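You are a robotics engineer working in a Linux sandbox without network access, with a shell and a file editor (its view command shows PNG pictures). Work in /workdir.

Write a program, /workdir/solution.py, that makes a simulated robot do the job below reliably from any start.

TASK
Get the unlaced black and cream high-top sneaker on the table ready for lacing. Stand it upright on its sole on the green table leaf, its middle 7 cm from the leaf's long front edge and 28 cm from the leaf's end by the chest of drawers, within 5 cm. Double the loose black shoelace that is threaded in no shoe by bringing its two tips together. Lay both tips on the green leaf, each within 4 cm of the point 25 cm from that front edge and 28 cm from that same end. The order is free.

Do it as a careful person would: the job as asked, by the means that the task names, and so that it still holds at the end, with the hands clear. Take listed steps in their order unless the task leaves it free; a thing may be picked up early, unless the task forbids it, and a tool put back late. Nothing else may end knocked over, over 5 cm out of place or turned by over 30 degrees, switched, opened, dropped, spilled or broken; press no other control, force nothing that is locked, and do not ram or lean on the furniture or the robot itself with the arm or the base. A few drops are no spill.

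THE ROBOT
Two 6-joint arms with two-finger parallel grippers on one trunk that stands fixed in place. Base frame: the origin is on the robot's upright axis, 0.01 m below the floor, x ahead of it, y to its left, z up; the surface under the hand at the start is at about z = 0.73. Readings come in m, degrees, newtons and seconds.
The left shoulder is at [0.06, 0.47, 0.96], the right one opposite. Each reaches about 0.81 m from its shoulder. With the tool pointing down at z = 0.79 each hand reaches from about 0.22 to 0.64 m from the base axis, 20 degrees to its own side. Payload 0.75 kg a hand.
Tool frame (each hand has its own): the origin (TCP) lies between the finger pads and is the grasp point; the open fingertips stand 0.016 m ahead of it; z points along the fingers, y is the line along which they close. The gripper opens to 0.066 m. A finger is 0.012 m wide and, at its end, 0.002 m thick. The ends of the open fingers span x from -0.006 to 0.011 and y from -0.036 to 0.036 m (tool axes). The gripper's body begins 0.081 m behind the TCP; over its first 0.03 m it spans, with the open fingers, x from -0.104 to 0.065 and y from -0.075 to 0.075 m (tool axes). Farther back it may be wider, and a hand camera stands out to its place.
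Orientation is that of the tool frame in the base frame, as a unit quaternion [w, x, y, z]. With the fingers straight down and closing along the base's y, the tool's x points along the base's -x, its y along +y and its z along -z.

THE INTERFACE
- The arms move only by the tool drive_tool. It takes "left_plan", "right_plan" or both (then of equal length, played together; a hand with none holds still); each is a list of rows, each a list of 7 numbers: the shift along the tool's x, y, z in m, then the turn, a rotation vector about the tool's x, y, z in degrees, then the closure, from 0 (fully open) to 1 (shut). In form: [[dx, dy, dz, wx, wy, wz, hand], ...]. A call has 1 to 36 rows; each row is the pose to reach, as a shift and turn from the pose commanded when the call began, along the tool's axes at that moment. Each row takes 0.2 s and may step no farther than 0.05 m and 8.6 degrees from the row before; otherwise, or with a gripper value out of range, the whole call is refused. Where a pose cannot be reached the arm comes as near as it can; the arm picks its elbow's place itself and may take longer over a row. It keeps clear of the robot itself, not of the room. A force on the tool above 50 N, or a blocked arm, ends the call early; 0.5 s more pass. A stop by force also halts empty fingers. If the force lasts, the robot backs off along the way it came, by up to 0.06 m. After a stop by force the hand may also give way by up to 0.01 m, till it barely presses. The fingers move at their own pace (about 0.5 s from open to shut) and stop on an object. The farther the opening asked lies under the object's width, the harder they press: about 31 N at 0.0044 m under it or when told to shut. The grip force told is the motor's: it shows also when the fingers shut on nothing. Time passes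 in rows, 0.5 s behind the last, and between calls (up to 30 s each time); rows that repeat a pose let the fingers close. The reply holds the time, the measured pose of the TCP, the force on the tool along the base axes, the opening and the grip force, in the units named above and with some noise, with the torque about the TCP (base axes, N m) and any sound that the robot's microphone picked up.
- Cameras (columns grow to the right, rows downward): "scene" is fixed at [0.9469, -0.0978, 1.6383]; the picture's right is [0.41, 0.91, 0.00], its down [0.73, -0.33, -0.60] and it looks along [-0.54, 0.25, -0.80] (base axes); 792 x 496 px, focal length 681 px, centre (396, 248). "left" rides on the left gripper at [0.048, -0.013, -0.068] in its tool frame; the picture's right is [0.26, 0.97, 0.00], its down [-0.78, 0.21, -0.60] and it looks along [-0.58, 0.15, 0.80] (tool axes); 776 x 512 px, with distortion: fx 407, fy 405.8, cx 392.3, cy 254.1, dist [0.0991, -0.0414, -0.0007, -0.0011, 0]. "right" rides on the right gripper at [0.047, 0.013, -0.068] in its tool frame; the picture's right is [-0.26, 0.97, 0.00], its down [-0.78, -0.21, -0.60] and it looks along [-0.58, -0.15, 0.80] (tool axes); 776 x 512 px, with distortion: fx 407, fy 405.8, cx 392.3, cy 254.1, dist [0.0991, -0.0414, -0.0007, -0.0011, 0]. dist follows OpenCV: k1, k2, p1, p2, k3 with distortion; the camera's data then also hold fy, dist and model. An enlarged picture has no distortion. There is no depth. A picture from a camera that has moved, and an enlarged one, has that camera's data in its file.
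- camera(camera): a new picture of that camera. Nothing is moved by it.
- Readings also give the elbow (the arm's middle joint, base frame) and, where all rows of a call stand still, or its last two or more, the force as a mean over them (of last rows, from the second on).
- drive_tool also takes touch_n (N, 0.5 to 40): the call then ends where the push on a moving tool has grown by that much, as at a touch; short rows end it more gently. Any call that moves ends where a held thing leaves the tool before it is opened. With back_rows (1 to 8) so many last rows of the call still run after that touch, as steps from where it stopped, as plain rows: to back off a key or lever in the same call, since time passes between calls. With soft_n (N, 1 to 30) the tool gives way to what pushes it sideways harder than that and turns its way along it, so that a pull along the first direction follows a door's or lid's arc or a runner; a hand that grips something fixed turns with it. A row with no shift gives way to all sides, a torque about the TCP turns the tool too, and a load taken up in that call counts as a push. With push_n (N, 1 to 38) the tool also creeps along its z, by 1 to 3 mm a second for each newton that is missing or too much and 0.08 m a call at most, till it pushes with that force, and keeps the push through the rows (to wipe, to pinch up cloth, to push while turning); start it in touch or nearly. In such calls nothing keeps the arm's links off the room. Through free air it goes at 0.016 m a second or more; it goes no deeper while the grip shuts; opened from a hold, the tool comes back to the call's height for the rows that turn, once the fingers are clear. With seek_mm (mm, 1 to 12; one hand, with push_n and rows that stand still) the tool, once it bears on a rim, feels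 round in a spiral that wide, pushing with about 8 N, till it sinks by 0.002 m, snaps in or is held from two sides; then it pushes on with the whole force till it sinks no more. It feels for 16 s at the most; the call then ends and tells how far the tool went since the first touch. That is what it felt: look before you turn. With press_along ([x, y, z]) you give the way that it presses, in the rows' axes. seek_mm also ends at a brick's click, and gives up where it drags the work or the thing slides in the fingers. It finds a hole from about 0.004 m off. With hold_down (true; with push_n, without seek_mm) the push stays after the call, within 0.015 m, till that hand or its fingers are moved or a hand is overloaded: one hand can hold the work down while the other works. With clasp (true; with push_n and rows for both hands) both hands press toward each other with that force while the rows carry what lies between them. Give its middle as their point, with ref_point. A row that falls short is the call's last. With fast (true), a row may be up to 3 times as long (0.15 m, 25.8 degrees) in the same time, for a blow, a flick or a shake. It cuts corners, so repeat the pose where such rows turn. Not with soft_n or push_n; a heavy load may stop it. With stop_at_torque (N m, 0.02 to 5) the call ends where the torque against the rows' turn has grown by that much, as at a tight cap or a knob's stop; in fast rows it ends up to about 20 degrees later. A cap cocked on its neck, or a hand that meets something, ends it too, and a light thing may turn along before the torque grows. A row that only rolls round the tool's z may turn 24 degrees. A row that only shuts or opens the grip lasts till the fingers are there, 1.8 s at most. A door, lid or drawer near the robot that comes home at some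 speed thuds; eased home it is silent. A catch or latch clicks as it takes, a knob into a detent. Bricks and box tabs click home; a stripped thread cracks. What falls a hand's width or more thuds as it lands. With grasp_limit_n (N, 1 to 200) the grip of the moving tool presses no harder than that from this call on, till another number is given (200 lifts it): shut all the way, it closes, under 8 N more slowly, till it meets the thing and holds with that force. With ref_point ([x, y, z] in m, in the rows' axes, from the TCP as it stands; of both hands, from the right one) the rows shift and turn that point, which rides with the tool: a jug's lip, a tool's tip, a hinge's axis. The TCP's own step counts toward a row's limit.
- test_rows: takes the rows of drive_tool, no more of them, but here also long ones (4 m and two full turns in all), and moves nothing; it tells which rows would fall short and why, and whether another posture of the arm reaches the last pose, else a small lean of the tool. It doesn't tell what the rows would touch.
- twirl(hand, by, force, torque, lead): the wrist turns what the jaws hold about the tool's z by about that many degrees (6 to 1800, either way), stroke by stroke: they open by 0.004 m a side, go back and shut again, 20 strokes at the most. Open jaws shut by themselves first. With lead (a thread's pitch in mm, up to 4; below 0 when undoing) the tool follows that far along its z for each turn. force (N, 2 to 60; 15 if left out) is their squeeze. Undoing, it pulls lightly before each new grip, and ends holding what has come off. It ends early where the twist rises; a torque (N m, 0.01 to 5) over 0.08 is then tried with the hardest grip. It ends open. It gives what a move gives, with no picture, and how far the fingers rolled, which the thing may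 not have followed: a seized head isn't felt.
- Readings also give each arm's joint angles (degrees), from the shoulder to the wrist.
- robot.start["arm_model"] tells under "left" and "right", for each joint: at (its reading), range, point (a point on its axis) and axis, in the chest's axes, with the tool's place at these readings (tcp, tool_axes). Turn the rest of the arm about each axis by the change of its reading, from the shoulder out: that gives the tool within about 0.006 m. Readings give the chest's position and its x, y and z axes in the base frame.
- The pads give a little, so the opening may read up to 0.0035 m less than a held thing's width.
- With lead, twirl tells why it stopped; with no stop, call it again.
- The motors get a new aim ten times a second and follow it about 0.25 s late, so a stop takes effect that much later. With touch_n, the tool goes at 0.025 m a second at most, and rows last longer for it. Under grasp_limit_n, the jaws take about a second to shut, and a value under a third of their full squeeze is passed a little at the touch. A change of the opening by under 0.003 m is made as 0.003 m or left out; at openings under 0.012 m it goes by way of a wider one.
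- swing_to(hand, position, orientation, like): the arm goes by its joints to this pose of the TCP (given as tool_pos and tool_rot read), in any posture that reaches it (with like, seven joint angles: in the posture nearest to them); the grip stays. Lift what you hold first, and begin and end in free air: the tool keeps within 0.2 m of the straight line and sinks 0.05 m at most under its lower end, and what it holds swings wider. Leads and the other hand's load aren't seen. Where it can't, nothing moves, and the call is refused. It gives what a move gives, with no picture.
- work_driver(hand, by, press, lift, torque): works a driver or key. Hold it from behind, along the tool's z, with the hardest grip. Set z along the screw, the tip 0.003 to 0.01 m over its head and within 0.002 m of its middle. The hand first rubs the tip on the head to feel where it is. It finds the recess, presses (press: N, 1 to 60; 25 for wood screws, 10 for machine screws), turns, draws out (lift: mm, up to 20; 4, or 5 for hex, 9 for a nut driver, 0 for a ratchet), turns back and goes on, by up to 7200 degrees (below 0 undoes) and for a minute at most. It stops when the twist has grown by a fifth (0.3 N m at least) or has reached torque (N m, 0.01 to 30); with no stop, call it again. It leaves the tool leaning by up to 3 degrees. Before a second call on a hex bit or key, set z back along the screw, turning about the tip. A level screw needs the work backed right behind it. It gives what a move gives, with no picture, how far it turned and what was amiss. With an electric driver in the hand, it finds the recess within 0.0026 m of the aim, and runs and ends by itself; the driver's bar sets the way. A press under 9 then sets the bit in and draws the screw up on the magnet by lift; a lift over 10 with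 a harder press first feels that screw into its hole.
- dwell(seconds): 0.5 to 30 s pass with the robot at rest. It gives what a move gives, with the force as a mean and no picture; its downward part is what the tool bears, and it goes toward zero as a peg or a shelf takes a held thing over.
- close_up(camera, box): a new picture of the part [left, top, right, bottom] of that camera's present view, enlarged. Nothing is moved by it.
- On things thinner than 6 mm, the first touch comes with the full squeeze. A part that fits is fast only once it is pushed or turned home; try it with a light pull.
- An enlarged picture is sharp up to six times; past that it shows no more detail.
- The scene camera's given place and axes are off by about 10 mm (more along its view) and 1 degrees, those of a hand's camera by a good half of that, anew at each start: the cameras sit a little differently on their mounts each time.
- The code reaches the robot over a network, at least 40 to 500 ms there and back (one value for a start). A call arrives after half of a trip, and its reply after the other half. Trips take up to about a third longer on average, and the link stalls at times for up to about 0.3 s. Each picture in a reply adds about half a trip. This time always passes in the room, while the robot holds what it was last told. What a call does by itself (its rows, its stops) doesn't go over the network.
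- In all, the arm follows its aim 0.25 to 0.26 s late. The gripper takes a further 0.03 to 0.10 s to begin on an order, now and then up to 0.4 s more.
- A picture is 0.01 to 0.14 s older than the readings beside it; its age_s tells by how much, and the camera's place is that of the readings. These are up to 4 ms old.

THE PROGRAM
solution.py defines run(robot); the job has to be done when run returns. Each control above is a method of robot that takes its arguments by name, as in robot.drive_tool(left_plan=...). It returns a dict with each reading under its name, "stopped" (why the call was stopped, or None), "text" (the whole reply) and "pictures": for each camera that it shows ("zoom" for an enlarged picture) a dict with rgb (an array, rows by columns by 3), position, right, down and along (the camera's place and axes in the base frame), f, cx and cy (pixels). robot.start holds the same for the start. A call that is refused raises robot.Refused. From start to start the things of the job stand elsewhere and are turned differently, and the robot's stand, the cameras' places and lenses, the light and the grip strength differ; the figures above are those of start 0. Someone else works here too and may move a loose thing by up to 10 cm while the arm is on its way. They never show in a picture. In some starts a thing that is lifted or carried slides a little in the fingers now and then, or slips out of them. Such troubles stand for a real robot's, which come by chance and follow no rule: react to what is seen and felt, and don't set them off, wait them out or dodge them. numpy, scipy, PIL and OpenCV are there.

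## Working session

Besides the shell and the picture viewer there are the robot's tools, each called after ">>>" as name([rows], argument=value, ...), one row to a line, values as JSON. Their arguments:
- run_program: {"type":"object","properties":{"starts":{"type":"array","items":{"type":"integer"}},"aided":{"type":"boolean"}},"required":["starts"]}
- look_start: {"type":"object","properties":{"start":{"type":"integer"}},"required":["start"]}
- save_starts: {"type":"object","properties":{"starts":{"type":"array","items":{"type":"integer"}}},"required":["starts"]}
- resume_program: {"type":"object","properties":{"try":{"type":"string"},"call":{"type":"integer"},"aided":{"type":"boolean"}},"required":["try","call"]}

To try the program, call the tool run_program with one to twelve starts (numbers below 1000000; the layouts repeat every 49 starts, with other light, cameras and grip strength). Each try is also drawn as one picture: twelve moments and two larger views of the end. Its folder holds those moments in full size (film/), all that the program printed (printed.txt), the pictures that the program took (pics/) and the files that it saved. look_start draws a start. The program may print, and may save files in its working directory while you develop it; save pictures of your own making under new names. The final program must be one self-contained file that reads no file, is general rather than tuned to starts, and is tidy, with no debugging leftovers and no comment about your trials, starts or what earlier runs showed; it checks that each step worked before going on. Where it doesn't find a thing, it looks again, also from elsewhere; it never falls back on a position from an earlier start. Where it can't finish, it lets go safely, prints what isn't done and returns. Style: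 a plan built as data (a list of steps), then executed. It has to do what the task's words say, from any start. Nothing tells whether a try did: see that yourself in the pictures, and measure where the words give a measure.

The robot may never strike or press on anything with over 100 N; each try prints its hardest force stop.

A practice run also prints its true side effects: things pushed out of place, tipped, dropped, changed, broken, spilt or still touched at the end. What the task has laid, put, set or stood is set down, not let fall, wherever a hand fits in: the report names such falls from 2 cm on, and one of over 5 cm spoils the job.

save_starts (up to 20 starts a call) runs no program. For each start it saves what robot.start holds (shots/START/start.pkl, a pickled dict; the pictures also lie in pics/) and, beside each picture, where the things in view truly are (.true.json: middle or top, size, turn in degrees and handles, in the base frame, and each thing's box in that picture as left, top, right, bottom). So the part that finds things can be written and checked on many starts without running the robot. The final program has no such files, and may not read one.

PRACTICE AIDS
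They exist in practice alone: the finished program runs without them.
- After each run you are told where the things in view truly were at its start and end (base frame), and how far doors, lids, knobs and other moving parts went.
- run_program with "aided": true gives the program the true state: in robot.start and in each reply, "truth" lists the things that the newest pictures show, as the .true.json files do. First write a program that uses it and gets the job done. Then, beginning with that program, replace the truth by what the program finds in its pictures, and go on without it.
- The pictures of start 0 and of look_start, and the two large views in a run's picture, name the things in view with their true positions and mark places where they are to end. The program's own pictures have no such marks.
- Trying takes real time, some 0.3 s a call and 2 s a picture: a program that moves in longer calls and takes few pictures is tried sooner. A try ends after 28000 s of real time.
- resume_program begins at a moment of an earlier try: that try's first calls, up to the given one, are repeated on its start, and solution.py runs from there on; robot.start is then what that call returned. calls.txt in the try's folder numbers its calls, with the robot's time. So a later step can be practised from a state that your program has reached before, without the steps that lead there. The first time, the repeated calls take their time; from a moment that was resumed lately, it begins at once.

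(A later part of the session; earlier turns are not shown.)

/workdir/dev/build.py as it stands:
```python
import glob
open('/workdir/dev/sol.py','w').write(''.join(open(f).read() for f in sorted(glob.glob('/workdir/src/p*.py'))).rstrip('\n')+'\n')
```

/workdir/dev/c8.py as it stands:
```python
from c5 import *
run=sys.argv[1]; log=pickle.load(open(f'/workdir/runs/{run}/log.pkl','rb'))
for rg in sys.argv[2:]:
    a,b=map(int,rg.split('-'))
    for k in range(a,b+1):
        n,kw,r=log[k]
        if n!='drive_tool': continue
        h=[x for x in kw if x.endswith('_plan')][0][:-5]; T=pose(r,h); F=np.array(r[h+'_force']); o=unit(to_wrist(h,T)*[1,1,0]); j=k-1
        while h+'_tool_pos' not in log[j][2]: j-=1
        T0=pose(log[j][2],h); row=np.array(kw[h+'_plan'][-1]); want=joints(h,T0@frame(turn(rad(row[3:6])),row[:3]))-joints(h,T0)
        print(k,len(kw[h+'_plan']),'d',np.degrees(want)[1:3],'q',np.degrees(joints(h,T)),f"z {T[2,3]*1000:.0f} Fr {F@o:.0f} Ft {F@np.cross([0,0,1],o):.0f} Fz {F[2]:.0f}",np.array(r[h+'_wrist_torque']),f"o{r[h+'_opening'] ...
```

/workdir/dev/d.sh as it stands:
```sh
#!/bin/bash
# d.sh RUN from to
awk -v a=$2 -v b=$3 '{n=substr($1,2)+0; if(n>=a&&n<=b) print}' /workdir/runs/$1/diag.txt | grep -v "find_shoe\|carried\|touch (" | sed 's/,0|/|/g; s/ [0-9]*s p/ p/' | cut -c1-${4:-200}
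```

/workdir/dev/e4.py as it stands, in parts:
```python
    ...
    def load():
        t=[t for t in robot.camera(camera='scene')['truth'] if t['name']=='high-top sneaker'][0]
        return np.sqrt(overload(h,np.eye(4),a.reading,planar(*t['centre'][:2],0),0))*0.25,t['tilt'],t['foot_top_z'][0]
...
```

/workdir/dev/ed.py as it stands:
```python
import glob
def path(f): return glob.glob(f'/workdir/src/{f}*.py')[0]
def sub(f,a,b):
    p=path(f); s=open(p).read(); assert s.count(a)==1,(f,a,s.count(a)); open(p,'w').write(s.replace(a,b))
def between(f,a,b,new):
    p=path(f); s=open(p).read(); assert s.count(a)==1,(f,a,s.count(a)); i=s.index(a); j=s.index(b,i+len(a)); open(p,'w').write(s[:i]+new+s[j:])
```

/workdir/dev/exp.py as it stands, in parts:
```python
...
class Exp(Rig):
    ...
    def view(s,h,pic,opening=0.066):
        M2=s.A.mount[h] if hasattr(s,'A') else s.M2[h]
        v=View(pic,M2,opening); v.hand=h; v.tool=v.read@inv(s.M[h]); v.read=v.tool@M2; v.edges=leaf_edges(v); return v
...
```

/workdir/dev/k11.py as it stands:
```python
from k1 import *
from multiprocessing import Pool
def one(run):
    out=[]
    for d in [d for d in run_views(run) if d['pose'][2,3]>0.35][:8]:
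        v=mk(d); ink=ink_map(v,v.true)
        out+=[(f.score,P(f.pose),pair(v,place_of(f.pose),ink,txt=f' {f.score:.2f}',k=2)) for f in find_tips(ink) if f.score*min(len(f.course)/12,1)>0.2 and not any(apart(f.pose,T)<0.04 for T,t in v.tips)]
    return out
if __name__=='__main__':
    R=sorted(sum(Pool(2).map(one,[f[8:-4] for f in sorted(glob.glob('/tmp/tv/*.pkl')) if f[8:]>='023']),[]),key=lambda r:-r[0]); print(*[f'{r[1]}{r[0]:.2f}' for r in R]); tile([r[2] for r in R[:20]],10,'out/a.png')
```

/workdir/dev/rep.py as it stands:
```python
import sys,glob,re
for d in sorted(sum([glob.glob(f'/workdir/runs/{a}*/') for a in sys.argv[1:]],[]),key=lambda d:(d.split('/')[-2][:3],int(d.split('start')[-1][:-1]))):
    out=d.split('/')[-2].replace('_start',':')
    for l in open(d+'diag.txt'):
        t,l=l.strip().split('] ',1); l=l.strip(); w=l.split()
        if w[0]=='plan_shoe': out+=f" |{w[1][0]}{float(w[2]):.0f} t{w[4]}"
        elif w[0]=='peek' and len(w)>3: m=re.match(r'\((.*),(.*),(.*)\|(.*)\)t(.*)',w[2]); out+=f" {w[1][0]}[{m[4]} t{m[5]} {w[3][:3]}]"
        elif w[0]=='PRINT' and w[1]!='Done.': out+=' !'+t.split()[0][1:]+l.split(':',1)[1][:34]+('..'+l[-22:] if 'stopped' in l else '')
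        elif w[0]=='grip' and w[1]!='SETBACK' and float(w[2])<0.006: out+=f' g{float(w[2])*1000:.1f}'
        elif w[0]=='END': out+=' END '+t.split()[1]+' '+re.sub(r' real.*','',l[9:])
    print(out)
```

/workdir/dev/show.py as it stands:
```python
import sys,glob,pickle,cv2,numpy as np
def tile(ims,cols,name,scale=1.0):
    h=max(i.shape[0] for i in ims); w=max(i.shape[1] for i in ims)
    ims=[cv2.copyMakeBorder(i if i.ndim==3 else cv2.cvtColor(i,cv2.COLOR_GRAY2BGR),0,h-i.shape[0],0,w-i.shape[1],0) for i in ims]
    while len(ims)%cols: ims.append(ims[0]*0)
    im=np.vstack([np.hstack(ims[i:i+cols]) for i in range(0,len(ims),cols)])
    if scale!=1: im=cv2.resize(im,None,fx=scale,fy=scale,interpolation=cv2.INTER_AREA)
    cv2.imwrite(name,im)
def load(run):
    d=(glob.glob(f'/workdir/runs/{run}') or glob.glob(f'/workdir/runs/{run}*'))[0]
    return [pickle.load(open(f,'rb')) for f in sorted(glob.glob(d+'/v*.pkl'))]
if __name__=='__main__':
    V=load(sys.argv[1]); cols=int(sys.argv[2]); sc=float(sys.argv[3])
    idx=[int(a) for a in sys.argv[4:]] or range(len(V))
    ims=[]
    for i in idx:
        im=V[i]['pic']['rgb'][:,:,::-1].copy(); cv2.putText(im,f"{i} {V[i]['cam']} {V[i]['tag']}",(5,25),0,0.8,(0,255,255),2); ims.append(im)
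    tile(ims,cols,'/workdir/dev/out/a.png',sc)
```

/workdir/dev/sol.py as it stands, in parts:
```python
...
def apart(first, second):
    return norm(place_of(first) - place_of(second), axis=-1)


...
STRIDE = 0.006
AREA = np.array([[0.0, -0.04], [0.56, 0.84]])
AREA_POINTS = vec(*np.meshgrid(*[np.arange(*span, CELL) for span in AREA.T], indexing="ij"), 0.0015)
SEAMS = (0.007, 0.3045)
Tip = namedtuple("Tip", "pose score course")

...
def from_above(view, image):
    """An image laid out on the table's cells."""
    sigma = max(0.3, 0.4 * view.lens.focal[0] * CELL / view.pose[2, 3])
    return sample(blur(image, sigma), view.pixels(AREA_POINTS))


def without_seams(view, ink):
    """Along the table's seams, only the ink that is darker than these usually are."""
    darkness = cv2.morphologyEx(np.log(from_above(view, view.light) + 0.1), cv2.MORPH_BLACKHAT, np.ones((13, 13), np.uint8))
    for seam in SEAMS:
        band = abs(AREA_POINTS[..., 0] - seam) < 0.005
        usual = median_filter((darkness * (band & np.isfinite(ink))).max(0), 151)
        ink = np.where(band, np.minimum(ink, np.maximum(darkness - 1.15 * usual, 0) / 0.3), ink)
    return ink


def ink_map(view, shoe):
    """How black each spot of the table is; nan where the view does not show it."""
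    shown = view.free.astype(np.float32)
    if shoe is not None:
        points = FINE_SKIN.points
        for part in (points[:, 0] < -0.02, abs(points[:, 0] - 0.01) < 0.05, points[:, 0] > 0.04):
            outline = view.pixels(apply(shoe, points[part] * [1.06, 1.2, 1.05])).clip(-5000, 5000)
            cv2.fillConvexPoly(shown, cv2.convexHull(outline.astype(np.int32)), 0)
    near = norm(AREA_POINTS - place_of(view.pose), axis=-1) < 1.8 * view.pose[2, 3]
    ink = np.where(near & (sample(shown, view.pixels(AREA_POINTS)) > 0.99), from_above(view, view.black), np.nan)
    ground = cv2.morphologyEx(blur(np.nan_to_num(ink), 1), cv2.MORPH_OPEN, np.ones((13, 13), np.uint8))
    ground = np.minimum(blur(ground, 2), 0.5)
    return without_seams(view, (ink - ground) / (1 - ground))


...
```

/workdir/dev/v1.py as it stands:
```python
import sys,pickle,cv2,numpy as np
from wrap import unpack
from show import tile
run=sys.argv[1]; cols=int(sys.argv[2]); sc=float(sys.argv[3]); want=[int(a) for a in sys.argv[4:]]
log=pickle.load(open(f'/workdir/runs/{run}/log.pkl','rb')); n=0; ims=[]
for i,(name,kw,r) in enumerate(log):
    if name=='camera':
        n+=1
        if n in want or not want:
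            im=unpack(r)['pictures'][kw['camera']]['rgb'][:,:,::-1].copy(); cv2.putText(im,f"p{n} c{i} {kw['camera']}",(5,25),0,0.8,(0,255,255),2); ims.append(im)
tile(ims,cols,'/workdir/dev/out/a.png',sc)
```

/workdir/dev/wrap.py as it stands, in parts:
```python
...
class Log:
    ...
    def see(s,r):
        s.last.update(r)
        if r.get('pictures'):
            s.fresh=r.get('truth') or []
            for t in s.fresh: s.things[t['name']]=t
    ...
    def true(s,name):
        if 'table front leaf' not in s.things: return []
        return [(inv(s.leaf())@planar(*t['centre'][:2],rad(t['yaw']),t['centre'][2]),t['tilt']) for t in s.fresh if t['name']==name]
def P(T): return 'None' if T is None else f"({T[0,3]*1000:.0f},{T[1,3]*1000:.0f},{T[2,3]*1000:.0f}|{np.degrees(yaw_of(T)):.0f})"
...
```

View /workdir/dev/out/a.png

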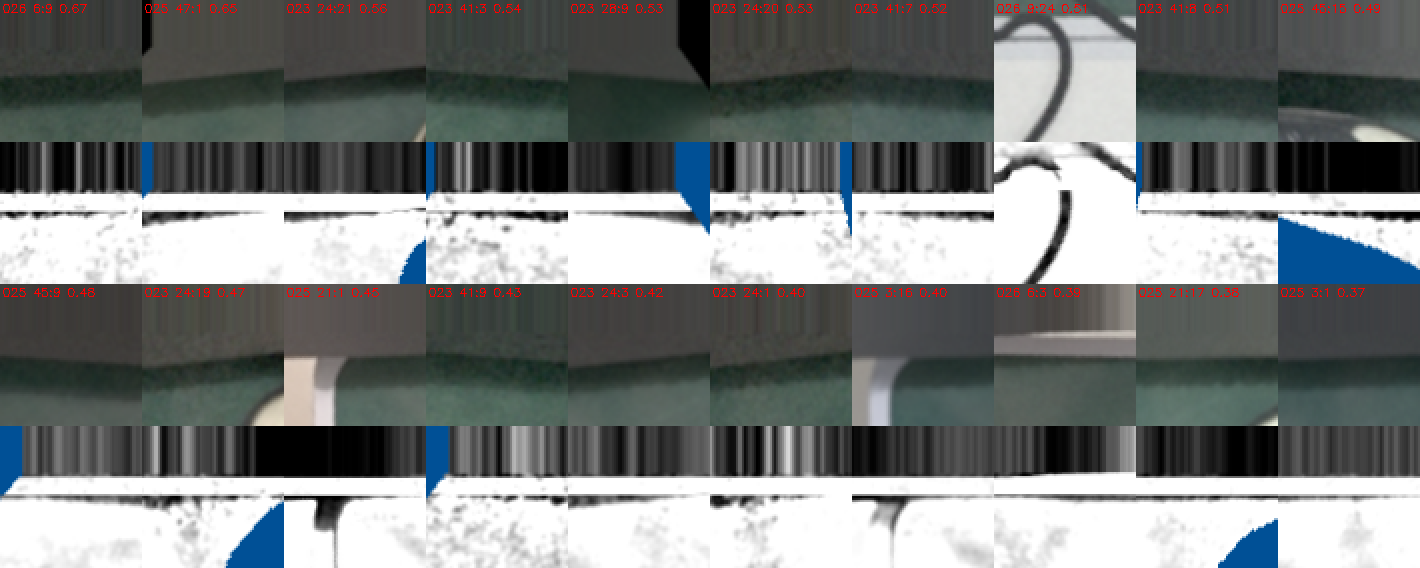

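```bash
cd /workdir/dev; python3 - <<'E'
from ed import *
between('p3','def without_seams','def ink_map','''def without_seam(view, ink):
    """Along the seam behind the leaf, only the ink that is darker than the seam itself."""
    darkness = cv2.morphologyEx(np.log(from_above(view, view.light) + 0.1), cv2.MORPH_BLACKHAT, np.ones((13, 13), np.uint8))
    band = abs(AREA_POINTS[..., 0] - 0.3045) < 0.005
    seam = np.minimum(median_filter((darkness * (band & np.isfinite(ink))).max(0), 201), 0.6)
    return np.where(band, np.minimum(ink, np.maximum(darkness - 1.15 * seam, 0) / 0.3), ink)


''')
sub('p3','without_seams(view,','without_seam(view,')
sub('p3','SEAMS = (0.007, 0.3045)\n','')
sub('p3','AREA = np.array([[0.0, -0.04]','AREA = np.array([[0.009, -0.04]')
E
python3 build.py; export OMP_NUM_THREADS=1; python3 k11.py;  python3 k2.py 021
```

```text
(29,2|7)0.27 (31,1|8)0.25 (196,309|-164)0.22 (293,308|-95)0.22 (294,476|-87)0.21 (294,509|87)0.20 (293,427|94)0.20 (426,455|110)0.20
253 [0.   0.32 0.48 0.66 0.77] [0.32, 0.3, 0.29]
[-0.47340047 -0.27752482] [2.89565551 2.61411835]
```

>>> run_program(starts=[32,33,15,16,19,20,22,23,25,26,27,29], aided=true)

```text
start 32: the program ran to its end; ended at 584 s after 251 calls; force stops 0; side effects: none; picture: runs/028_start32/film.png
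truly, at the start (base frame, m): high-top sneaker middle [0.536, 0.059, 0.791], turned -116.0 degrees; table front leaf top [0.342, 0.394, 0.715], turned -88.0 degrees; lace tip middle [0.499, 0.319, 0.716], turned 87.0 degrees; lace tip middle [0.484, -0.181, 0.716], turned 69.0 degrees; left-foot high-top tongue middle [0.534, 0.056, 0.804], turned to -0.6 degrees (shut -14.0, open 5.0); brass wire brush middle [0.622, 0.422, 0.728], turned 12.0 degrees; brass wire brush middle [0.626, 0.404, 0.719], turned 10.0 degrees; scrubbing brush middle [0.62, 0.464, 0.732], turned 11.0 degrees; steel wire brush middle [0.624, 0.438, 0.719], turned 11.0 degrees; toothbrush middle [0.596, 0.51, 0.754], turned 11.0 degrees; plastic tub middle [0.62, 0.549, 0.737], turned -85.0 degrees; shoelace middle [0.653, 0.126, 0.716]
truly, at the end (base frame, m): high-top sneaker middle [0.276, 0.063, 0.791], turned 86.0 degrees; table front leaf top [0.342, 0.394, 0.715], turned -88.0 degrees; lace tip middle [0.452, 0.085, 0.716], turned -148.0 degrees; lace tip middle [0.458, 0.059, 0.716], turned 39.0 degrees
truly, parts that move: left-foot high-top tongue turns from -14 (shut) to 5 (open) degrees: -0.6 at the start, -2.5 to -0.6 on the way, -2.5 at the end; shoe dryer door turns from 0 (shut) to 110 (open) degrees: 0 at the start, 0 to 0 on the way, 0 at the end
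stand the sneaker at its place: a finger did not get into th
lay the other tip beside it: no further lace tip is to be se
Done.

start 33: the program ran to its end; ended at 416 s after 233 calls; force stops 0; side effects: none; picture: runs/028_start33/film.png
truly, at the start (base frame, m): high-top sneaker middle [0.566, -0.038, 0.799], turned -29.0 degrees; table front leaf top [0.364, 0.323, 0.723], turned -87.0 degrees; lace tip middle [0.461, 0.253, 0.725], turned 59.0 degrees; lace tip middle [0.423, -0.239, 0.725], turned -73.0 degrees; shoelace middle [0.429, 0.042, 0.725]; left-foot high-top tongue middle [0.569, -0.04, 0.812], turned to -0.6 degrees (shut -14.0, open 5.0); brass wire brush middle [0.643, 0.356, 0.737], turned 13.0 degrees; brass wire brush middle [0.648, 0.338, 0.728], turned 11.0 degrees; scrubbing brush middle [0.641, 0.399, 0.741], turned 12.0 degrees; steel wire brush middle [0.645, 0.373, 0.728], turned 12.0 degrees; toothbrush middle [0.616, 0.444, 0.762], turned 12.0 degrees
truly, at the end (base frame, m): high-top sneaker middle [0.29, 0.011, 0.799], turned 97.0 degrees; table front leaf top [0.364, 0.323, 0.723], turned -87.0 degrees; lace tip middle [0.482, 0.002, 0.728], turned -79.0 degrees; lace tip middle [0.47, 0.018, 0.726], turned 12.0 degrees
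truly, parts that move: left-foot high-top tongue turns from -14 (shut) to 5 (open) degrees: -0.6 at the start, -2 to -0.6 on the way, -2 at the end
Done.

start 15: the program ran to its end; ended at 250 s after 134 calls; force stops 0; side effects: none; picture: runs/028_start15/film.png
truly, at the start (base frame, m): high-top sneaker middle [0.575, -0.157, 0.803], turned 92.0 degrees; table front leaf top [0.335, 0.334, 0.727], turned -86.0 degrees; lace tip middle [0.379, 0.251, 0.729], turned 71.0 degrees; lace tip middle [0.479, -0.21, 0.729], turned 180.0 degrees; left-foot high-top tongue middle [0.575, -0.153, 0.816], turned to -0.5 degrees (shut -14.0, open 5.0); shoelace middle [0.656, 0.11, 0.729]; brass wire brush middle [0.618, 0.354, 0.732], turned 12.0 degrees; brass wire brush middle [0.614, 0.372, 0.741], turned 14.0 degrees; steel wire brush middle [0.615, 0.388, 0.732], turned 13.0 degrees; scrubbing brush middle [0.61, 0.414, 0.745], turned 13.0 degrees; toothbrush middle [0.585, 0.459, 0.766], turned 13.0 degrees; shoe wax tin middle [0.759, 0.064, 0.736], turned -76.0 degrees; plastic tub middle [0.608, 0.499, 0.75], turned -83.0 degrees
truly, at the end (base frame, m): high-top sneaker middle [0.313, 0.012, 0.803], turned 81.0 degrees; table front leaf top [0.335, 0.334, 0.727], turned -86.0 degrees; lace tip middle [0.458, 0.043, 0.729], turned 174.0 degrees; lace tip middle [0.459, 0.022, 0.729], turned 111.0 degrees
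truly, parts that move: left-foot high-top tongue turns from -14 (shut) to 5 (open) degrees: -0.5 at the start, -1.5 to -0.5 on the way, -1.5 at the end; shoe dryer door turns from 0 (shut) to 110 (open) degrees: 0 at the start, 0 to 0 on the way, 0 at the end
Done.

start 16: the program ran to its end; ended at 1147 s after 499 calls; force stops 1, the hardest at 66 N; side effects: none; picture: runs/028_start16/film.png
truly, at the start (base frame, m): high-top sneaker middle [0.54, 0.059, 0.802], turned 32.0 degrees; table front leaf top [0.32, 0.415, 0.726], turned -84.0 degrees; lace tip middle [0.497, -0.093, 0.727], turned 33.0 degrees; left-foot high-top tongue middle [0.544, 0.061, 0.815], turned to -0.5 degrees (shut -14.0, open 5.0); brass wire brush middle [0.597, 0.464, 0.739], turned 17.0 degrees; brass wire brush middle [0.602, 0.446, 0.73], turned 14.0 degrees; scrubbing brush middle [0.592, 0.506, 0.743], turned 15.0 degrees; steel wire brush middle [0.597, 0.48, 0.73], turned 16.0 degrees; toothbrush middle [0.564, 0.55, 0.765], turned 16.0 degrees; shoelace middle [0.644, 0.206, 0.727]; plastic tub middle [0.586, 0.591, 0.748], turned -80.0 degrees
truly, at the end (base frame, m): high-top sneaker middle [0.276, 0.082, 0.802], turned 81.0 degrees; table front leaf top [0.32, 0.415, 0.726], turned -84.0 degrees; lace tip middle [0.461, 0.107, 0.727], turned -118.0 degrees; lace tip middle [0.466, 0.11, 0.727], turned -118.0 degrees; left-foot high-top tongue middle [0.276, 0.084, 0.812], turned to -2.9 degrees (shut -14.0, open 5.0)
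truly, parts that move: left-foot high-top tongue turns from -14 (shut) to 5 (open) degrees: -0.5 at the start, -2.9 to -0.5 on the way, -2.9 at the end; shoe dryer door turns from 0 (shut) to 110 (open) degrees: 0 at the start, 0 to 0 on the way, 0 at the end
lay the other tip beside it: no further lace tip is to be se
stand the sneaker at its place: the left hand was stopped: s
lay one lace tip at its place: the aglet is not between the 
lay the other tip beside it: no further lace tip is to be se
lay the other tip beside it: no further lace tip is to be se
lay the other tip beside it: no further lace tip is to be se
lay the other tip beside it: no further lace tip is to be se
lay the other tip beside it: no further lace tip is to be se
Not done: lay the other tip beside it

start 19: the program ran to its end; ended at 310 s after 173 calls; force stops 0; side effects: none; picture: runs/028_start19/film.png
truly, at the start (base frame, m): high-top sneaker middle [0.594, 0.094, 0.803], turned 96.0 degrees; table front leaf top [0.339, 0.394, 0.728], turned -83.0 degrees; lace tip middle [0.415, 0.331, 0.729], turned 88.0 degrees; lace tip middle [0.478, -0.145, 0.729], turned 114.0 degrees; left-foot high-top tongue middle [0.593, 0.097, 0.816], turned to -0.6 degrees (shut -14.0, open 5.0); brass wire brush middle [0.615, 0.446, 0.741], turned 17.0 degrees; brass wire brush middle [0.621, 0.429, 0.732], turned 15.0 degrees; scrubbing brush middle [0.609, 0.489, 0.745], turned 16.0 degrees; steel wire brush middle [0.616, 0.463, 0.732], turned 16.0 degrees; toothbrush middle [0.582, 0.533, 0.766], turned 16.0 degrees; shoelace middle [0.665, 0.182, 0.729]; plastic tub middle [0.602, 0.573, 0.75], turned -80.0 degrees
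truly, at the end (base frame, m): high-top sneaker middle [0.303, 0.065, 0.803], turned 95.0 degrees; table front leaf top [0.339, 0.394, 0.728], turned -83.0 degrees; lace tip middle [0.478, 0.1, 0.729], turned -161.0 degrees; lace tip middle [0.488, 0.083, 0.729], turned 50.0 degrees; left-foot high-top tongue middle [0.302, 0.068, 0.814], turned to -2.8 degrees (shut -14.0, open 5.0)
truly, parts that move: left-foot high-top tongue turns from -14 (shut) to 5 (open) degrees: -0.6 at the start, -2.8 to -0.6 on the way, -2.8 at the end
Done.

start 20: the program ran to its end; ended at 340 s after 172 calls; force stops 0; side effects: none; picture: runs/028_start20/film.png
truly, at the start (base frame, m): high-top sneaker middle [0.542, 0.073, 0.794], turned 145.0 degrees; table front leaf top [0.34, 0.346, 0.718], turned -87.0 degrees; lace tip middle [0.397, 0.194, 0.72], turned 111.0 degrees; lace tip middle [0.394, -0.203, 0.72], turned 82.0 degrees; left-foot high-top tongue middle [0.539, 0.075, 0.807], turned to -0.6 degrees (shut -14.0, open 5.0); shoelace middle [0.621, 0.079, 0.72]; brass wire brush middle [0.62, 0.378, 0.732], turned 13.0 degrees; brass wire brush middle [0.624, 0.36, 0.723], turned 11.0 degrees; steel wire brush middle [0.621, 0.394, 0.723], turned 12.0 degrees; scrubbing brush middle [0.617, 0.42, 0.736], turned 12.0 degrees
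truly, at the end (base frame, m): high-top sneaker middle [0.286, 0.024, 0.794], turned 94.0 degrees; table front leaf top [0.34, 0.346, 0.718], turned -87.0 degrees; lace tip middle [0.455, 0.045, 0.72], turned -150.0 degrees; lace tip middle [0.458, 0.025, 0.72], turned 20.0 degrees
truly, parts that move: left-foot high-top tongue turns from -14 (shut) to 5 (open) degrees: -0.6 at the start, -3.3 to 4.7 on the way, -3 at the end
Done.

start 22: the program ran to its end; ended at 392 s after 196 calls; force stops 0; side effects: none; picture: runs/028_start22/film.png
truly, at the start (base frame, m): high-top sneaker middle [0.581, -0.01, 0.796], turned 105.0 degrees; table front leaf top [0.348, 0.346, 0.72], turned -90.0 degrees; lace tip middle [0.421, 0.248, 0.721], turned 100.0 degrees; lace tip middle [0.364, -0.224, 0.721], turned 47.0 degrees; left-foot high-top tongue middle [0.58, -0.007, 0.809], turned to -0.6 degrees (shut -14.0, open 5.0); brass wire brush middle [0.629, 0.365, 0.733], turned 10.0 degrees; brass wire brush middle [0.632, 0.347, 0.724], turned 8.0 degrees; steel wire brush middle [0.631, 0.381, 0.724], turned 9.0 degrees; scrubbing brush middle [0.628, 0.407, 0.737], turned 9.0 degrees; shoelace middle [0.633, 0.057, 0.722]; toothbrush middle [0.606, 0.454, 0.759], turned 9.0 degrees; plastic tub middle [0.632, 0.492, 0.742], turned -87.0 degrees; shoe wax tin middle [0.753, 0.048, 0.728], turned -80.0 degrees
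truly, at the end (base frame, m): high-top sneaker middle [0.273, 0.025, 0.796], turned 88.0 degrees; table front leaf top [0.348, 0.346, 0.72], turned -90.0 degrees; lace tip middle [0.449, 0.035, 0.721], turned -160.0 degrees; lace tip middle [0.451, 0.017, 0.721], turned -4.0 degrees
truly, parts that move: left-foot high-top tongue turns from -14 (shut) to 5 (open) degrees: -0.6 at the start, -2.9 to -0.6 on the way, -2.9 at the end; small spray bottle trigger turns from 0 (shut) to 20 (open) degrees: -0 at the start, -0 to -0 on the way, -0 at the end
stand the sneaker at its place: the right hand was stopped: 
Done.

start 23: the program ran to its end; ended at 338 s after 164 calls; force stops 0; side effects: none; picture: runs/028_start23/film.png
truly, at the start (base frame, m): high-top sneaker middle [0.567, 0.07, 0.789], turned 53.0 degrees; table front leaf top [0.362, 0.375, 0.714], turned -90.0 degrees; lace tip middle [0.444, 0.427, 0.715], turned 40.0 degrees; lace tip middle [0.459, -0.139, 0.715], turned 138.0 degrees; left-foot high-top tongue middle [0.569, 0.073, 0.802], turned to -0.6 degrees (shut -14.0, open 5.0); brass wire brush middle [0.642, 0.393, 0.727], turned 10.0 degrees; brass wire brush middle [0.646, 0.375, 0.718], turned 8.0 degrees; scrubbing brush middle [0.642, 0.436, 0.731], turned 9.0 degrees; steel wire brush middle [0.645, 0.41, 0.718], turned 9.0 degrees; toothbrush middle [0.619, 0.483, 0.752], turned 9.0 degrees; shoelace middle [0.668, 0.139, 0.715]; plastic tub middle [0.645, 0.521, 0.736], turned -87.0 degrees; tin lid middle [0.762, -0.007, 0.719], turned -90.0 degrees
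truly, at the end (base frame, m): high-top sneaker middle [0.278, 0.049, 0.789], turned 92.0 degrees; table front leaf top [0.362, 0.375, 0.714], turned -90.0 degrees; lace tip middle [0.468, 0.065, 0.715], turned 158.0 degrees; lace tip middle [0.459, 0.044, 0.715], turned 86.0 degrees
truly, parts that move: left-foot high-top tongue turns from -14 (shut) to 5 (open) degrees: -0.6 at the start, -1.6 to -0.6 on the way, -1.6 at the end
Done.

start 25: the program ran to its end; ended at 322 s after 170 calls; force stops 0; side effects: none; picture: runs/028_start25/film.png
truly, at the start (base frame, m): high-top sneaker middle [0.498, 0.001, 0.79], turned 101.0 degrees; table front leaf top [0.348, 0.32, 0.715], turned -94.0 degrees; lace tip middle [0.419, 0.291, 0.716], turned -53.0 degrees; lace tip middle [0.466, -0.147, 0.716], turned -73.0 degrees; left-foot high-top tongue middle [0.498, 0.005, 0.803], turned to -0.6 degrees (shut -14.0, open 5.0); brass wire brush middle [0.629, 0.319, 0.728], turned 6.0 degrees; brass wire brush middle [0.631, 0.301, 0.719], turned 4.0 degrees; shoelace middle [0.653, 0.079, 0.716]; steel wire brush middle [0.633, 0.335, 0.719], turned 5.0 degrees; scrubbing brush middle [0.632, 0.362, 0.732], turned 5.0 degrees; tin lid middle [0.72, -0.088, 0.72], turned -94.0 degrees; toothbrush middle [0.613, 0.41, 0.753], turned 5.0 degrees; tin lid middle [0.734, -0.227, 0.729], turned -114.0 degrees; shoe wax tin middle [0.734, -0.227, 0.723], turned -114.0 degrees; shoe wax tin middle [0.73, -0.006, 0.723], turned -84.0 degrees; plastic tub middle [0.641, 0.446, 0.737], turned -91.0 degrees
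truly, at the end (base frame, m): high-top sneaker middle [0.235, 0.01, 0.79], turned -100.0 degrees; table front leaf top [0.348, 0.32, 0.715], turned -94.0 degrees; lace tip middle [0.417, 0.002, 0.716], turned -47.0 degrees; lace tip middle [0.431, -0.01, 0.716], turned -133.0 degrees
truly, parts that move: left-foot high-top tongue turns from -14 (shut) to 5 (open) degrees: -0.6 at the start, -2 to -0.6 on the way, -2 at the end
Done.

start 26: the program ran to its end; ended at 356 s after 196 calls; force stops 0; side effects: none; picture: runs/028_start26/film.png
truly, at the start (base frame, m): high-top sneaker middle [0.527, -0.1, 0.797], turned -86.0 degrees; table front leaf top [0.301, 0.321, 0.721], turned -89.0 degrees; lace tip middle [0.453, 0.303, 0.723], turned 138.0 degrees; lace tip middle [0.333, -0.179, 0.723], turned -91.0 degrees; left-foot high-top tongue middle [0.528, -0.103, 0.81], turned to -0.6 degrees (shut -14.0, open 5.0); shoelace middle [0.596, 0.116, 0.723]; brass wire brush middle [0.581, 0.346, 0.735], turned 12.0 degrees; brass wire brush middle [0.585, 0.328, 0.726], turned 9.0 degrees; scrubbing brush middle [0.58, 0.389, 0.739], turned 10.0 degrees; steel wire brush middle [0.583, 0.363, 0.726], turned 11.0 degrees; toothbrush middle [0.557, 0.435, 0.76], turned 11.0 degrees
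truly, at the end (base frame, m): high-top sneaker middle [0.239, -0.001, 0.797], turned -93.0 degrees; table front leaf top [0.301, 0.321, 0.721], turned -89.0 degrees; lace tip middle [0.42, 0.008, 0.723], turned -111.0 degrees; lace tip middle [0.399, -0.007, 0.723], turned 123.0 degrees
truly, parts that move: left-foot high-top tongue turns from -14 (shut) to 5 (open) degrees: -0.6 at the start, -2.1 to -0.6 on the way, -2.1 at the end
Done.

start 27: the program ran to its end; ended at 432 s after 205 calls; force stops 0; side effects: none; picture: runs/028_start27/film.png
truly, at the start (base frame, m): high-top sneaker middle [0.54, -0.025, 0.799], turned -74.0 degrees; table front leaf top [0.351, 0.378, 0.723], turned -93.0 degrees; lace tip middle [0.425, 0.328, 0.725], turned -73.0 degrees; lace tip middle [0.424, -0.172, 0.725], turned -64.0 degrees; left-foot high-top tongue middle [0.541, -0.029, 0.812], turned to -0.6 degrees (shut -14.0, open 5.0); brass wire brush middle [0.632, 0.384, 0.737], turned 8.0 degrees; brass wire brush middle [0.635, 0.365, 0.728], turned 5.0 degrees; scrubbing brush middle [0.634, 0.426, 0.741], turned 6.0 degrees; steel wire brush middle [0.635, 0.4, 0.728], turned 7.0 degrees; toothbrush middle [0.613, 0.474, 0.762], turned 7.0 degrees; shoelace middle [0.625, 0.126, 0.734]; plastic tub middle [0.641, 0.511, 0.746], turned -89.0 degrees
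truly, at the end (base frame, m): high-top sneaker middle [0.256, 0.062, 0.799], turned 87.0 degrees; table front leaf top [0.351, 0.378, 0.723], turned -93.0 degrees; lace tip middle [0.44, 0.074, 0.725], turned -48.0 degrees; lace tip middle [0.434, 0.051, 0.725], turned -163.0 degrees
truly, parts that move: left-foot high-top tongue turns from -14 (shut) to 5 (open) degrees: -0.6 at the start, -2.9 to -0.6 on the way, -2.9 at the end
stand the sneaker at its place: the right hand was stopped: 
Done.

start 29: the program ran to its end; ended at 373 s after 171 calls; force stops 0; side effects: none; picture: runs/028_start29/film.png
truly, at the start (base frame, m): high-top sneaker middle [0.595, 0.098, 0.798], turned 85.0 degrees; table front leaf top [0.32, 0.344, 0.722], turned -86.0 degrees; lace tip middle [0.362, -0.2, 0.724], turned -179.0 degrees; brass wire brush middle [0.599, 0.382, 0.736], turned 14.0 degrees; scrubbing brush middle [0.595, 0.424, 0.74], turned 13.0 degrees; toothbrush middle [0.57, 0.47, 0.761], turned 13.0 degrees; brass wire brush middle [0.603, 0.364, 0.727], turned 12.0 degrees; steel wire brush middle [0.6, 0.398, 0.727], turned 13.0 degrees; plastic tub middle [0.592, 0.509, 0.745], turned -83.0 degrees; left-foot high-top tongue middle [0.595, 0.102, 0.811], turned to -0.5 degrees (shut -14.0, open 5.0); shoelace middle [0.619, 0.122, 0.724]; plastic tub middle [0.782, 0.416, 0.745], turned -81.0 degrees; lace tip middle [0.522, 0.648, 0.725], turned -154.0 degrees; plastic tub middle [0.768, 0.537, 0.745], turned -84.0 degrees; carton lid middle [0.919, 0.381, 0.933], turned to -0.0 degrees (shut 0.0, open 150.0); spray button middle [0.885, 0.5, 0.882], slid to -0.0 (shut 0.0, open 0.006)
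truly, at the end (base frame, m): high-top sneaker middle [0.263, 0.021, 0.798], turned 95.0 degrees; table front leaf top [0.32, 0.344, 0.722], turned -86.0 degrees; lace tip middle [0.446, 0.041, 0.724], turned -177.0 degrees; lace tip middle [0.443, 0.026, 0.724], turned 113.0 degrees
truly, parts that move: left-foot high-top tongue turns from -14 (shut) to 5 (open) degrees: -0.5 at the start, -1.9 to -0.5 on the way, -1.9 at the end; carton lid turns from 0 (shut) to 150 (open) degrees: -0 at the start, -0 to -0 on the way, -0 at the end; spray button slides from 0 (shut) to 6 (open) mm: -0 at the start, -0 to -0 on the way, -0 at the end
Done.
```

```bash
cd /workdir/dev; python3 rep.py 028; ./d.sh 028_start16 0 345 170 | grep -v peek
```

```text
028:15 |r4 t7 p[78 t7 o12] c[83 t13 o10] g1.7 g1.7 END 249s (106,278,76|77)t0 tips (252,299,2|170) (252,278,2|107)
028:16 |l7 t13 p[27 t0 o24] f[25 t2 o22] f[9 t3 o22] |r1 t5 p[11 t2 o20] c[96 t3 o20] g1.9 !174 no further lace tip is to be seen |l0 t5 !184 the left hand was stopped: stoppe.. the force on the tool |l0 t5 p[108 t0 o24] c[89 t2 o23] g1.9 g0.0 !273 the aglet is not between the fing g4.3 !342 no further lace tip is to be seen !382 no further lace tip is to be seen !415 no further lace tip is to be seen !455 no further lace tip is to be seen !488 no further lace tip is to be seen !491 lay the other tip beside it END 1146s (71,271,76|75)t0 tips (258,276,1|-124) (263,279,1|-124)
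028:19 |l17 t42 p[85 t0 o19] f[84 t1 o19] f[61 t12 o17] |r0 t5 p[51 t3 o27] c[90 t3 o26] g1.8 g1.7 END 310s (74,275,75|88)t0 tips (252,289,1|-168) (260,271,1|43)
028:20 |l14 t36 p[144 t0 o18] f[156 t9 o15] f[137 t8 o14] |r0 t5 p[140 t1 o27] c[90 t2 o22] g1.8 g2.0 END 340s (79,279,76|91)t0 tips (249,291,2|-153) (251,271,2|17)
028:22 |r14 t24 p[107 t1 o28] !30 the right hand was stopped: stopp..): the held thing left |r12 t36 p[82 t3 o15] f[82 t2 o15] f[107 t4 o14] |l2 t8 p[105 t2 o10] c[88 t4 o10] g1.6 g1.9 END 391s (75,276,76|88)t0 tips (251,287,1|-160) (253,268,1|-4)
028:23 |r10 t24 p[50 t0 o15] f[49 t1 o15] f[62 t1 o15] |l1 t8 p[62 t0 o13] c[96 t9 o12] g1.9 g1.9 END 337s (66,272,75|92)t0 tips (256,288,1|158) (247,266,1|86)
028:25 |r6 t13 p[105 t3 o29] f[105 t3 o28] f[122 t4 o28] |l5 t13 p[119 t2 o12] c[-96 t13 o11] g1.8 g1.6 END 322s (59,280,75|-96)t0 tips (241,285,1|-43) (256,274,1|-129)
028:26 |r8 t24 p[-87 t0 o14] f[-82 t8 o13] f[-63 t1 o13] |l1 t5 p[-68 t2 o28] c[-93 t5 o25] g1.7 g1.7 g1.7 END 356s (82,277,76|-94)t0 tips (264,282,2|-112) (242,268,2|122)
028:27 |l7 t13 p[-71 t2 o12] f[-71 t1 o12] f[-88 t2 o12] |r3 t5 p[-91 t1 o23] !60 the right hand was stopped: stopp..d): the held thing lef |r1 t5 p[-23 t3 o23] c[91 t5 o21] g1.6 g1.8 END 432s (72,277,76|90)t0 tips (255,299,2|-45) (250,275,2|-160)
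028:29 |l18 t42 p[77 t0 o19] f[76 t4 o18] f[56 t4 o18] |r0 t5 p[57 t1 o25] c[89 t2 o24] g1.5 g1.7 END 372s (71,279,76|91)t0 tips (255,286,2|179) (251,272,2|109)
028:32 |l8 t13 !23 a finger did not get into the sne |l8 t7 p[-111 t1 o12] f[-110 t2 o12] f[-137 t6 o10] |r3 t8 p[-142 t0 o13] c[84 t3 o15] g1.7 !168 no further lace tip is to be seen g1.7 END 584s (72,269,76|84)t0 tips (249,285,1|-150) (254,259,1|37)
028:33 |l8 t24 p[-33 t0 o13] f[-34 t1 o13] f[-41 t3 o12] |r3 t5 p[-47 t1 o28] c[93 t3 o26] g1.9 g1.9 g1.9 g1.9 END 415s (60,290,76|94)t0 tips (251,271,5|-82) (240,287,3|9)
[14 p4] stock shoe (334,219|26) true (332,220,76|26)t0 leads (194,566|170)1.1 (273,74|31)0.8 true (193,568,1|169)t0 (273,74,1|27)t3
[14 p4] plan_shoe left 7.4 (224,155,114|117) 13 -> (70,84,114|101) 13
[25 p6] grip left 0.0245 (230,150,115|119) [-17.  23.   0.]
[26 p6] flex -1 [-8. 11. -8.] 25.0
[31 p6] flex 5 [ 11. -21.   9.] 33.0
[44 p10] stock shoe (195,111|8) true (196,112,77|8)t2 leads (195,566|170)1.1 true (193,568,1|169)t0
[44 p10] plan_shoe right 0.9 (69,96,113|-82) 5 -> (72,154,113|-0) 5
[56 p12] grip right 0.0207 (63,104,114|-85) [ 0. -2.  8.]
[86 p16] stock shoe (74,278|96) true (74,280,76|96)t0 leads (264,89|2)1.6 (194,566|169)1.1 true (193,568,1|169)t0 (267,90,1|1)t3
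[86 p16] plan_tip left 10.2 (259,95,17|160) 35 -> (250,270,16|62) 0
[89 p17]   tips  true (193,568,1|169)t0 (267,90,1|1)t3
[91 p18]   tips  true (193,568,1|169)t0 (267,90,1|1)t3
[91 p18] plan_tip left 0.0 (199,565,16|169) 0 -> (253,293,16|-133) 0
[93 p19]   tips (194,563|170)0.95/34 true (193,568,1|169)t0 (267,90,1|1)t3
[93 p19] plan_tip left 0.0 (199,562,16|170) 0 -> (253,293,16|-131) 0
[103 p19] grip left 0.0019 (199,561,14|170) [-10.   2.  19.]
[123 p20]   tips (249,288|-130)0.71/35 true (249,292,1|-131)t0 (267,90,1|1)t3
[123 p20] sorted goal (250,289|-131) laid (249,288|-130) leads
[132 p24] stock shoe (51,381|107) true (53,381,76|108)t0 leads (266,90|0)1.7 (249,291|-131)1.4 true (249,292,1|-131)t0 (267,90,1|1)t3
[132 p24] plan_tip left 7.6 (258,95,17|156) 41 -> (257,275,16|56) 0
[136 p25]   tips  true (249,292,1|-131)t0 (267,90,1|1)t3
[138 p26]   tips  true (249,292,1|-131)t0 (267,90,1|1)t3
[167 p34] stock shoe (53,380|108) true (53,381,76|108)t0 leads (265,89|0)3.7 (249,290|-129)2.9 true (249,292,1|-131)t0 (267,90,1|1)t3
[167 p34] plan_tip left 7.8 (257,94,17|156) 41 -> (258,275,16|61) 0
[172 p35]   tips  true (249,292,1|-131)t0 (267,90,1|1)t3
[174 p36]   tips  true (249,292,1|-131)t0 (267,90,1|1)t3
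[174 p36] PRINT lay the other tip beside it: no further lace tip is to be seen within reach
[174 p36] plan_shoe left 0.3 (90,260,113|18) 5 -> (72,154,113|-0) 5
[184 p38] drive SETBACK the left hand was stopped: stopped in row 4 (left hand): the force on 
[184 p38] PRINT stand the sneaker at its place: the left hand was stopped: stopped in row 4 (left hand): the force on the tool
[186 p38] plan_shoe left 0.3 (85,254,113|-168) 5 -> (78,154,113|180) 5
[197 p40] grip left 0.0248 (96,261,111|-162) [-6. 11.  3.]
[226 p44] stock shoe (77,282|87) true (78,282,76|88)t0 leads (264,89|2)1.8 (249,292|-131)1.7 true (249,292,1|-131)t0 (267,90,1|1)t3
[226 p44] plan_tip right 9.3 (257,89,16|2) 8 -> (252,272,17|-95) 42
[230 p45]   tips (266,90|-0)0.55/23 true (249,292,1|-131)t0 (267,90,1|1)t3
[230 p45] plan_tip right 7.2 (261,90,16|-0) 0 -> (253,272,17|-100) 42
[239 p45] grip right 0.0019 (262,91,14|-1) [4. 4. 7.]
[257 p46]   tips  true (249,292,1|-131)t0 (263,285,1|-106)t3
[257 p46] sorted goal (258,276|-122) laid leads (249,292|-131)
[257 p46] plan_tip left 0.0 (248,291,16|49) 0 -> (257,275,16|52) 0
[263 p47]   tips (249,292|-131)0.83/13 (264,285|-105)0.75/16 true (249,292,1|-131)t0 (263,285,1|-106)t3
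[263 p47] plan_tip left 0.0 (249,291,16|49) 0 -> (257,275,16|52) 0
[273 p47] grip left 0.0 (251,289,17|49) [-3.  1.  7.]
[273 p47] PRINT lay one lace tip at its place: the aglet is not between the fingers
[276 p47] plan_tip left 0.0 (249,291,16|49) 0 -> (257,275,16|52) 0
[278 p48]   tips (250,290|-127)0.83/18 (260,290|-105)0.77/13 true (250,290,1|-129)t0 (259,289,1|-106)t3
[278 p48] plan_tip left 0.0 (249,289,16|53) 0 -> (256,277,16|54) 0
[288 p48] grip left 0.0043 (251,288,15|53) [-14.  11.   8.]
[308 p49]   tips  true (258,276,1|-124)t1 (263,279,1|-124)t3
[308 p49] sorted goal (250,289|-126) laid (257,278|-109) leads
[319 p53] stock shoe (71,270|75) true (71,271,76|75)t0 leads  true (258,276,1|-124)t1 (263,279,1|-124)t3
[342 p61] stock shoe (70,270|75) true (71,271,76|75)t0 leads  true (258,276,1|-124)t1 (263,279,1|-124)t3
[342 p61] PRINT lay the other tip beside it: no further lace tip is to be seen within reach
```

```bash
cd /workdir/dev; cat > c12.py <<'E'
# when did the shoe move (true), per picture
import sys,pickle
from wrap import *
for run in sys.argv[1:]:
    log=pickle.load(open(f'/workdir/runs/{run}/log.pkl','rb')); L=Log.__new__(Log); L.things={}; L.last={}; last=None; li=0; out=run+': '
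    for i,(n,kw,r) in enumerate(log):
        if r.get('pictures'):
            L.see(r); t=L.true('high-top sneaker')
            if t:
                if last is None or apart(last,t[0][0])>0.003: out+=f' [{li}-{i}]{P(t[0][0])}t{t[0][1]}'
                last=t[0][0]; li=i
    print(out)
E
python3 c12.py 028_start16 028_start22 028_start27 028_start15 028_start20; python3 c8.py 028_start16 177-185;  python3 v1.py 028_start16 3 0.62 17 18 37 38 46 49
```

```text
028_start16:  [0-0](332,220,76|26)t0 [19-37](196,112,77|8)t2 [50-79](74,280,76|96)t0 [89-91](36,327,75|93)t0 [91-93](53,381,75|108)t0 [191-219](78,282,76|88)t0 [230-257](71,271,76|75)t0
028_start22:  [0-0](383,242,76|105)t0 [21-38](417,234,77|88)t1 [50-67](204,421,77|106)t2 [78-107](75,276,76|88)t0
028_start27:  [0-0](360,205,76|-71)t0 [18-36](212,86,76|-88)t0 [48-66](238,157,77|-22)t1 [80-110](72,277,76|90)t0
028_start15:  [0-0](355,91,76|88)t0 [18-47](106,278,76|77)t0
028_start20:  [0-0](337,314,76|142)t0 [20-43](180,141,77|138)t1 [55-84](79,279,76|91)t0
178 9 d [ 5.1 10.2] q [-58.6  30.2  81.1  -2.5  64.6 101.6] z 916 Fr 1 Ft 1 Fz 6 [ 0.3  0.3 -0.1] o65.5  
180 3 d [0. 0.] q [-58.8  30.2  81.6  -2.2  64.1 101.3] z 914 Fr 3 Ft 1 Fz 6 [ 0.3  0.3 -0. ] o49.5  
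181 2 d [ 3.1 -0.2] q [-59.2  33.2  81.4  -2.8  61.6 104.4] z 892 Fr -2 Ft 0 Fz 4 [ 0.3  0.1 -0. ] o49.5  
182 3 d [1.5 1.2] q [-59.3  34.   81.9  -2.8  60.  104.5] z 883 Fr -4 Ft 1 Fz 16 [0.8 0.5 0. ] o50.5  
183 2 d [0.6 0.4] q [-59.2  34.   82.   -2.9  59.4 105.2] z 883 Fr -7 Ft 2 Fz 23 [ 0.9  0.4 -0.1] o51.2  
184 4 d [2.6 1.1] q [-59.3  33.7  82.3  -2.7  57.8 105. ] z 884 Fr -1 Ft 1 Fz -0 [-0.3 -0.1  0. ] o53.6 in row 4  e force on the too
185 8 d [-7.6 -8.1] q [-58.9  27.8  74.6  -2.7  72.3 105. ] z 967 Fr 2 Ft -1 Fz -8 [-0.3 -0.1 -0. ] o50.2  
```

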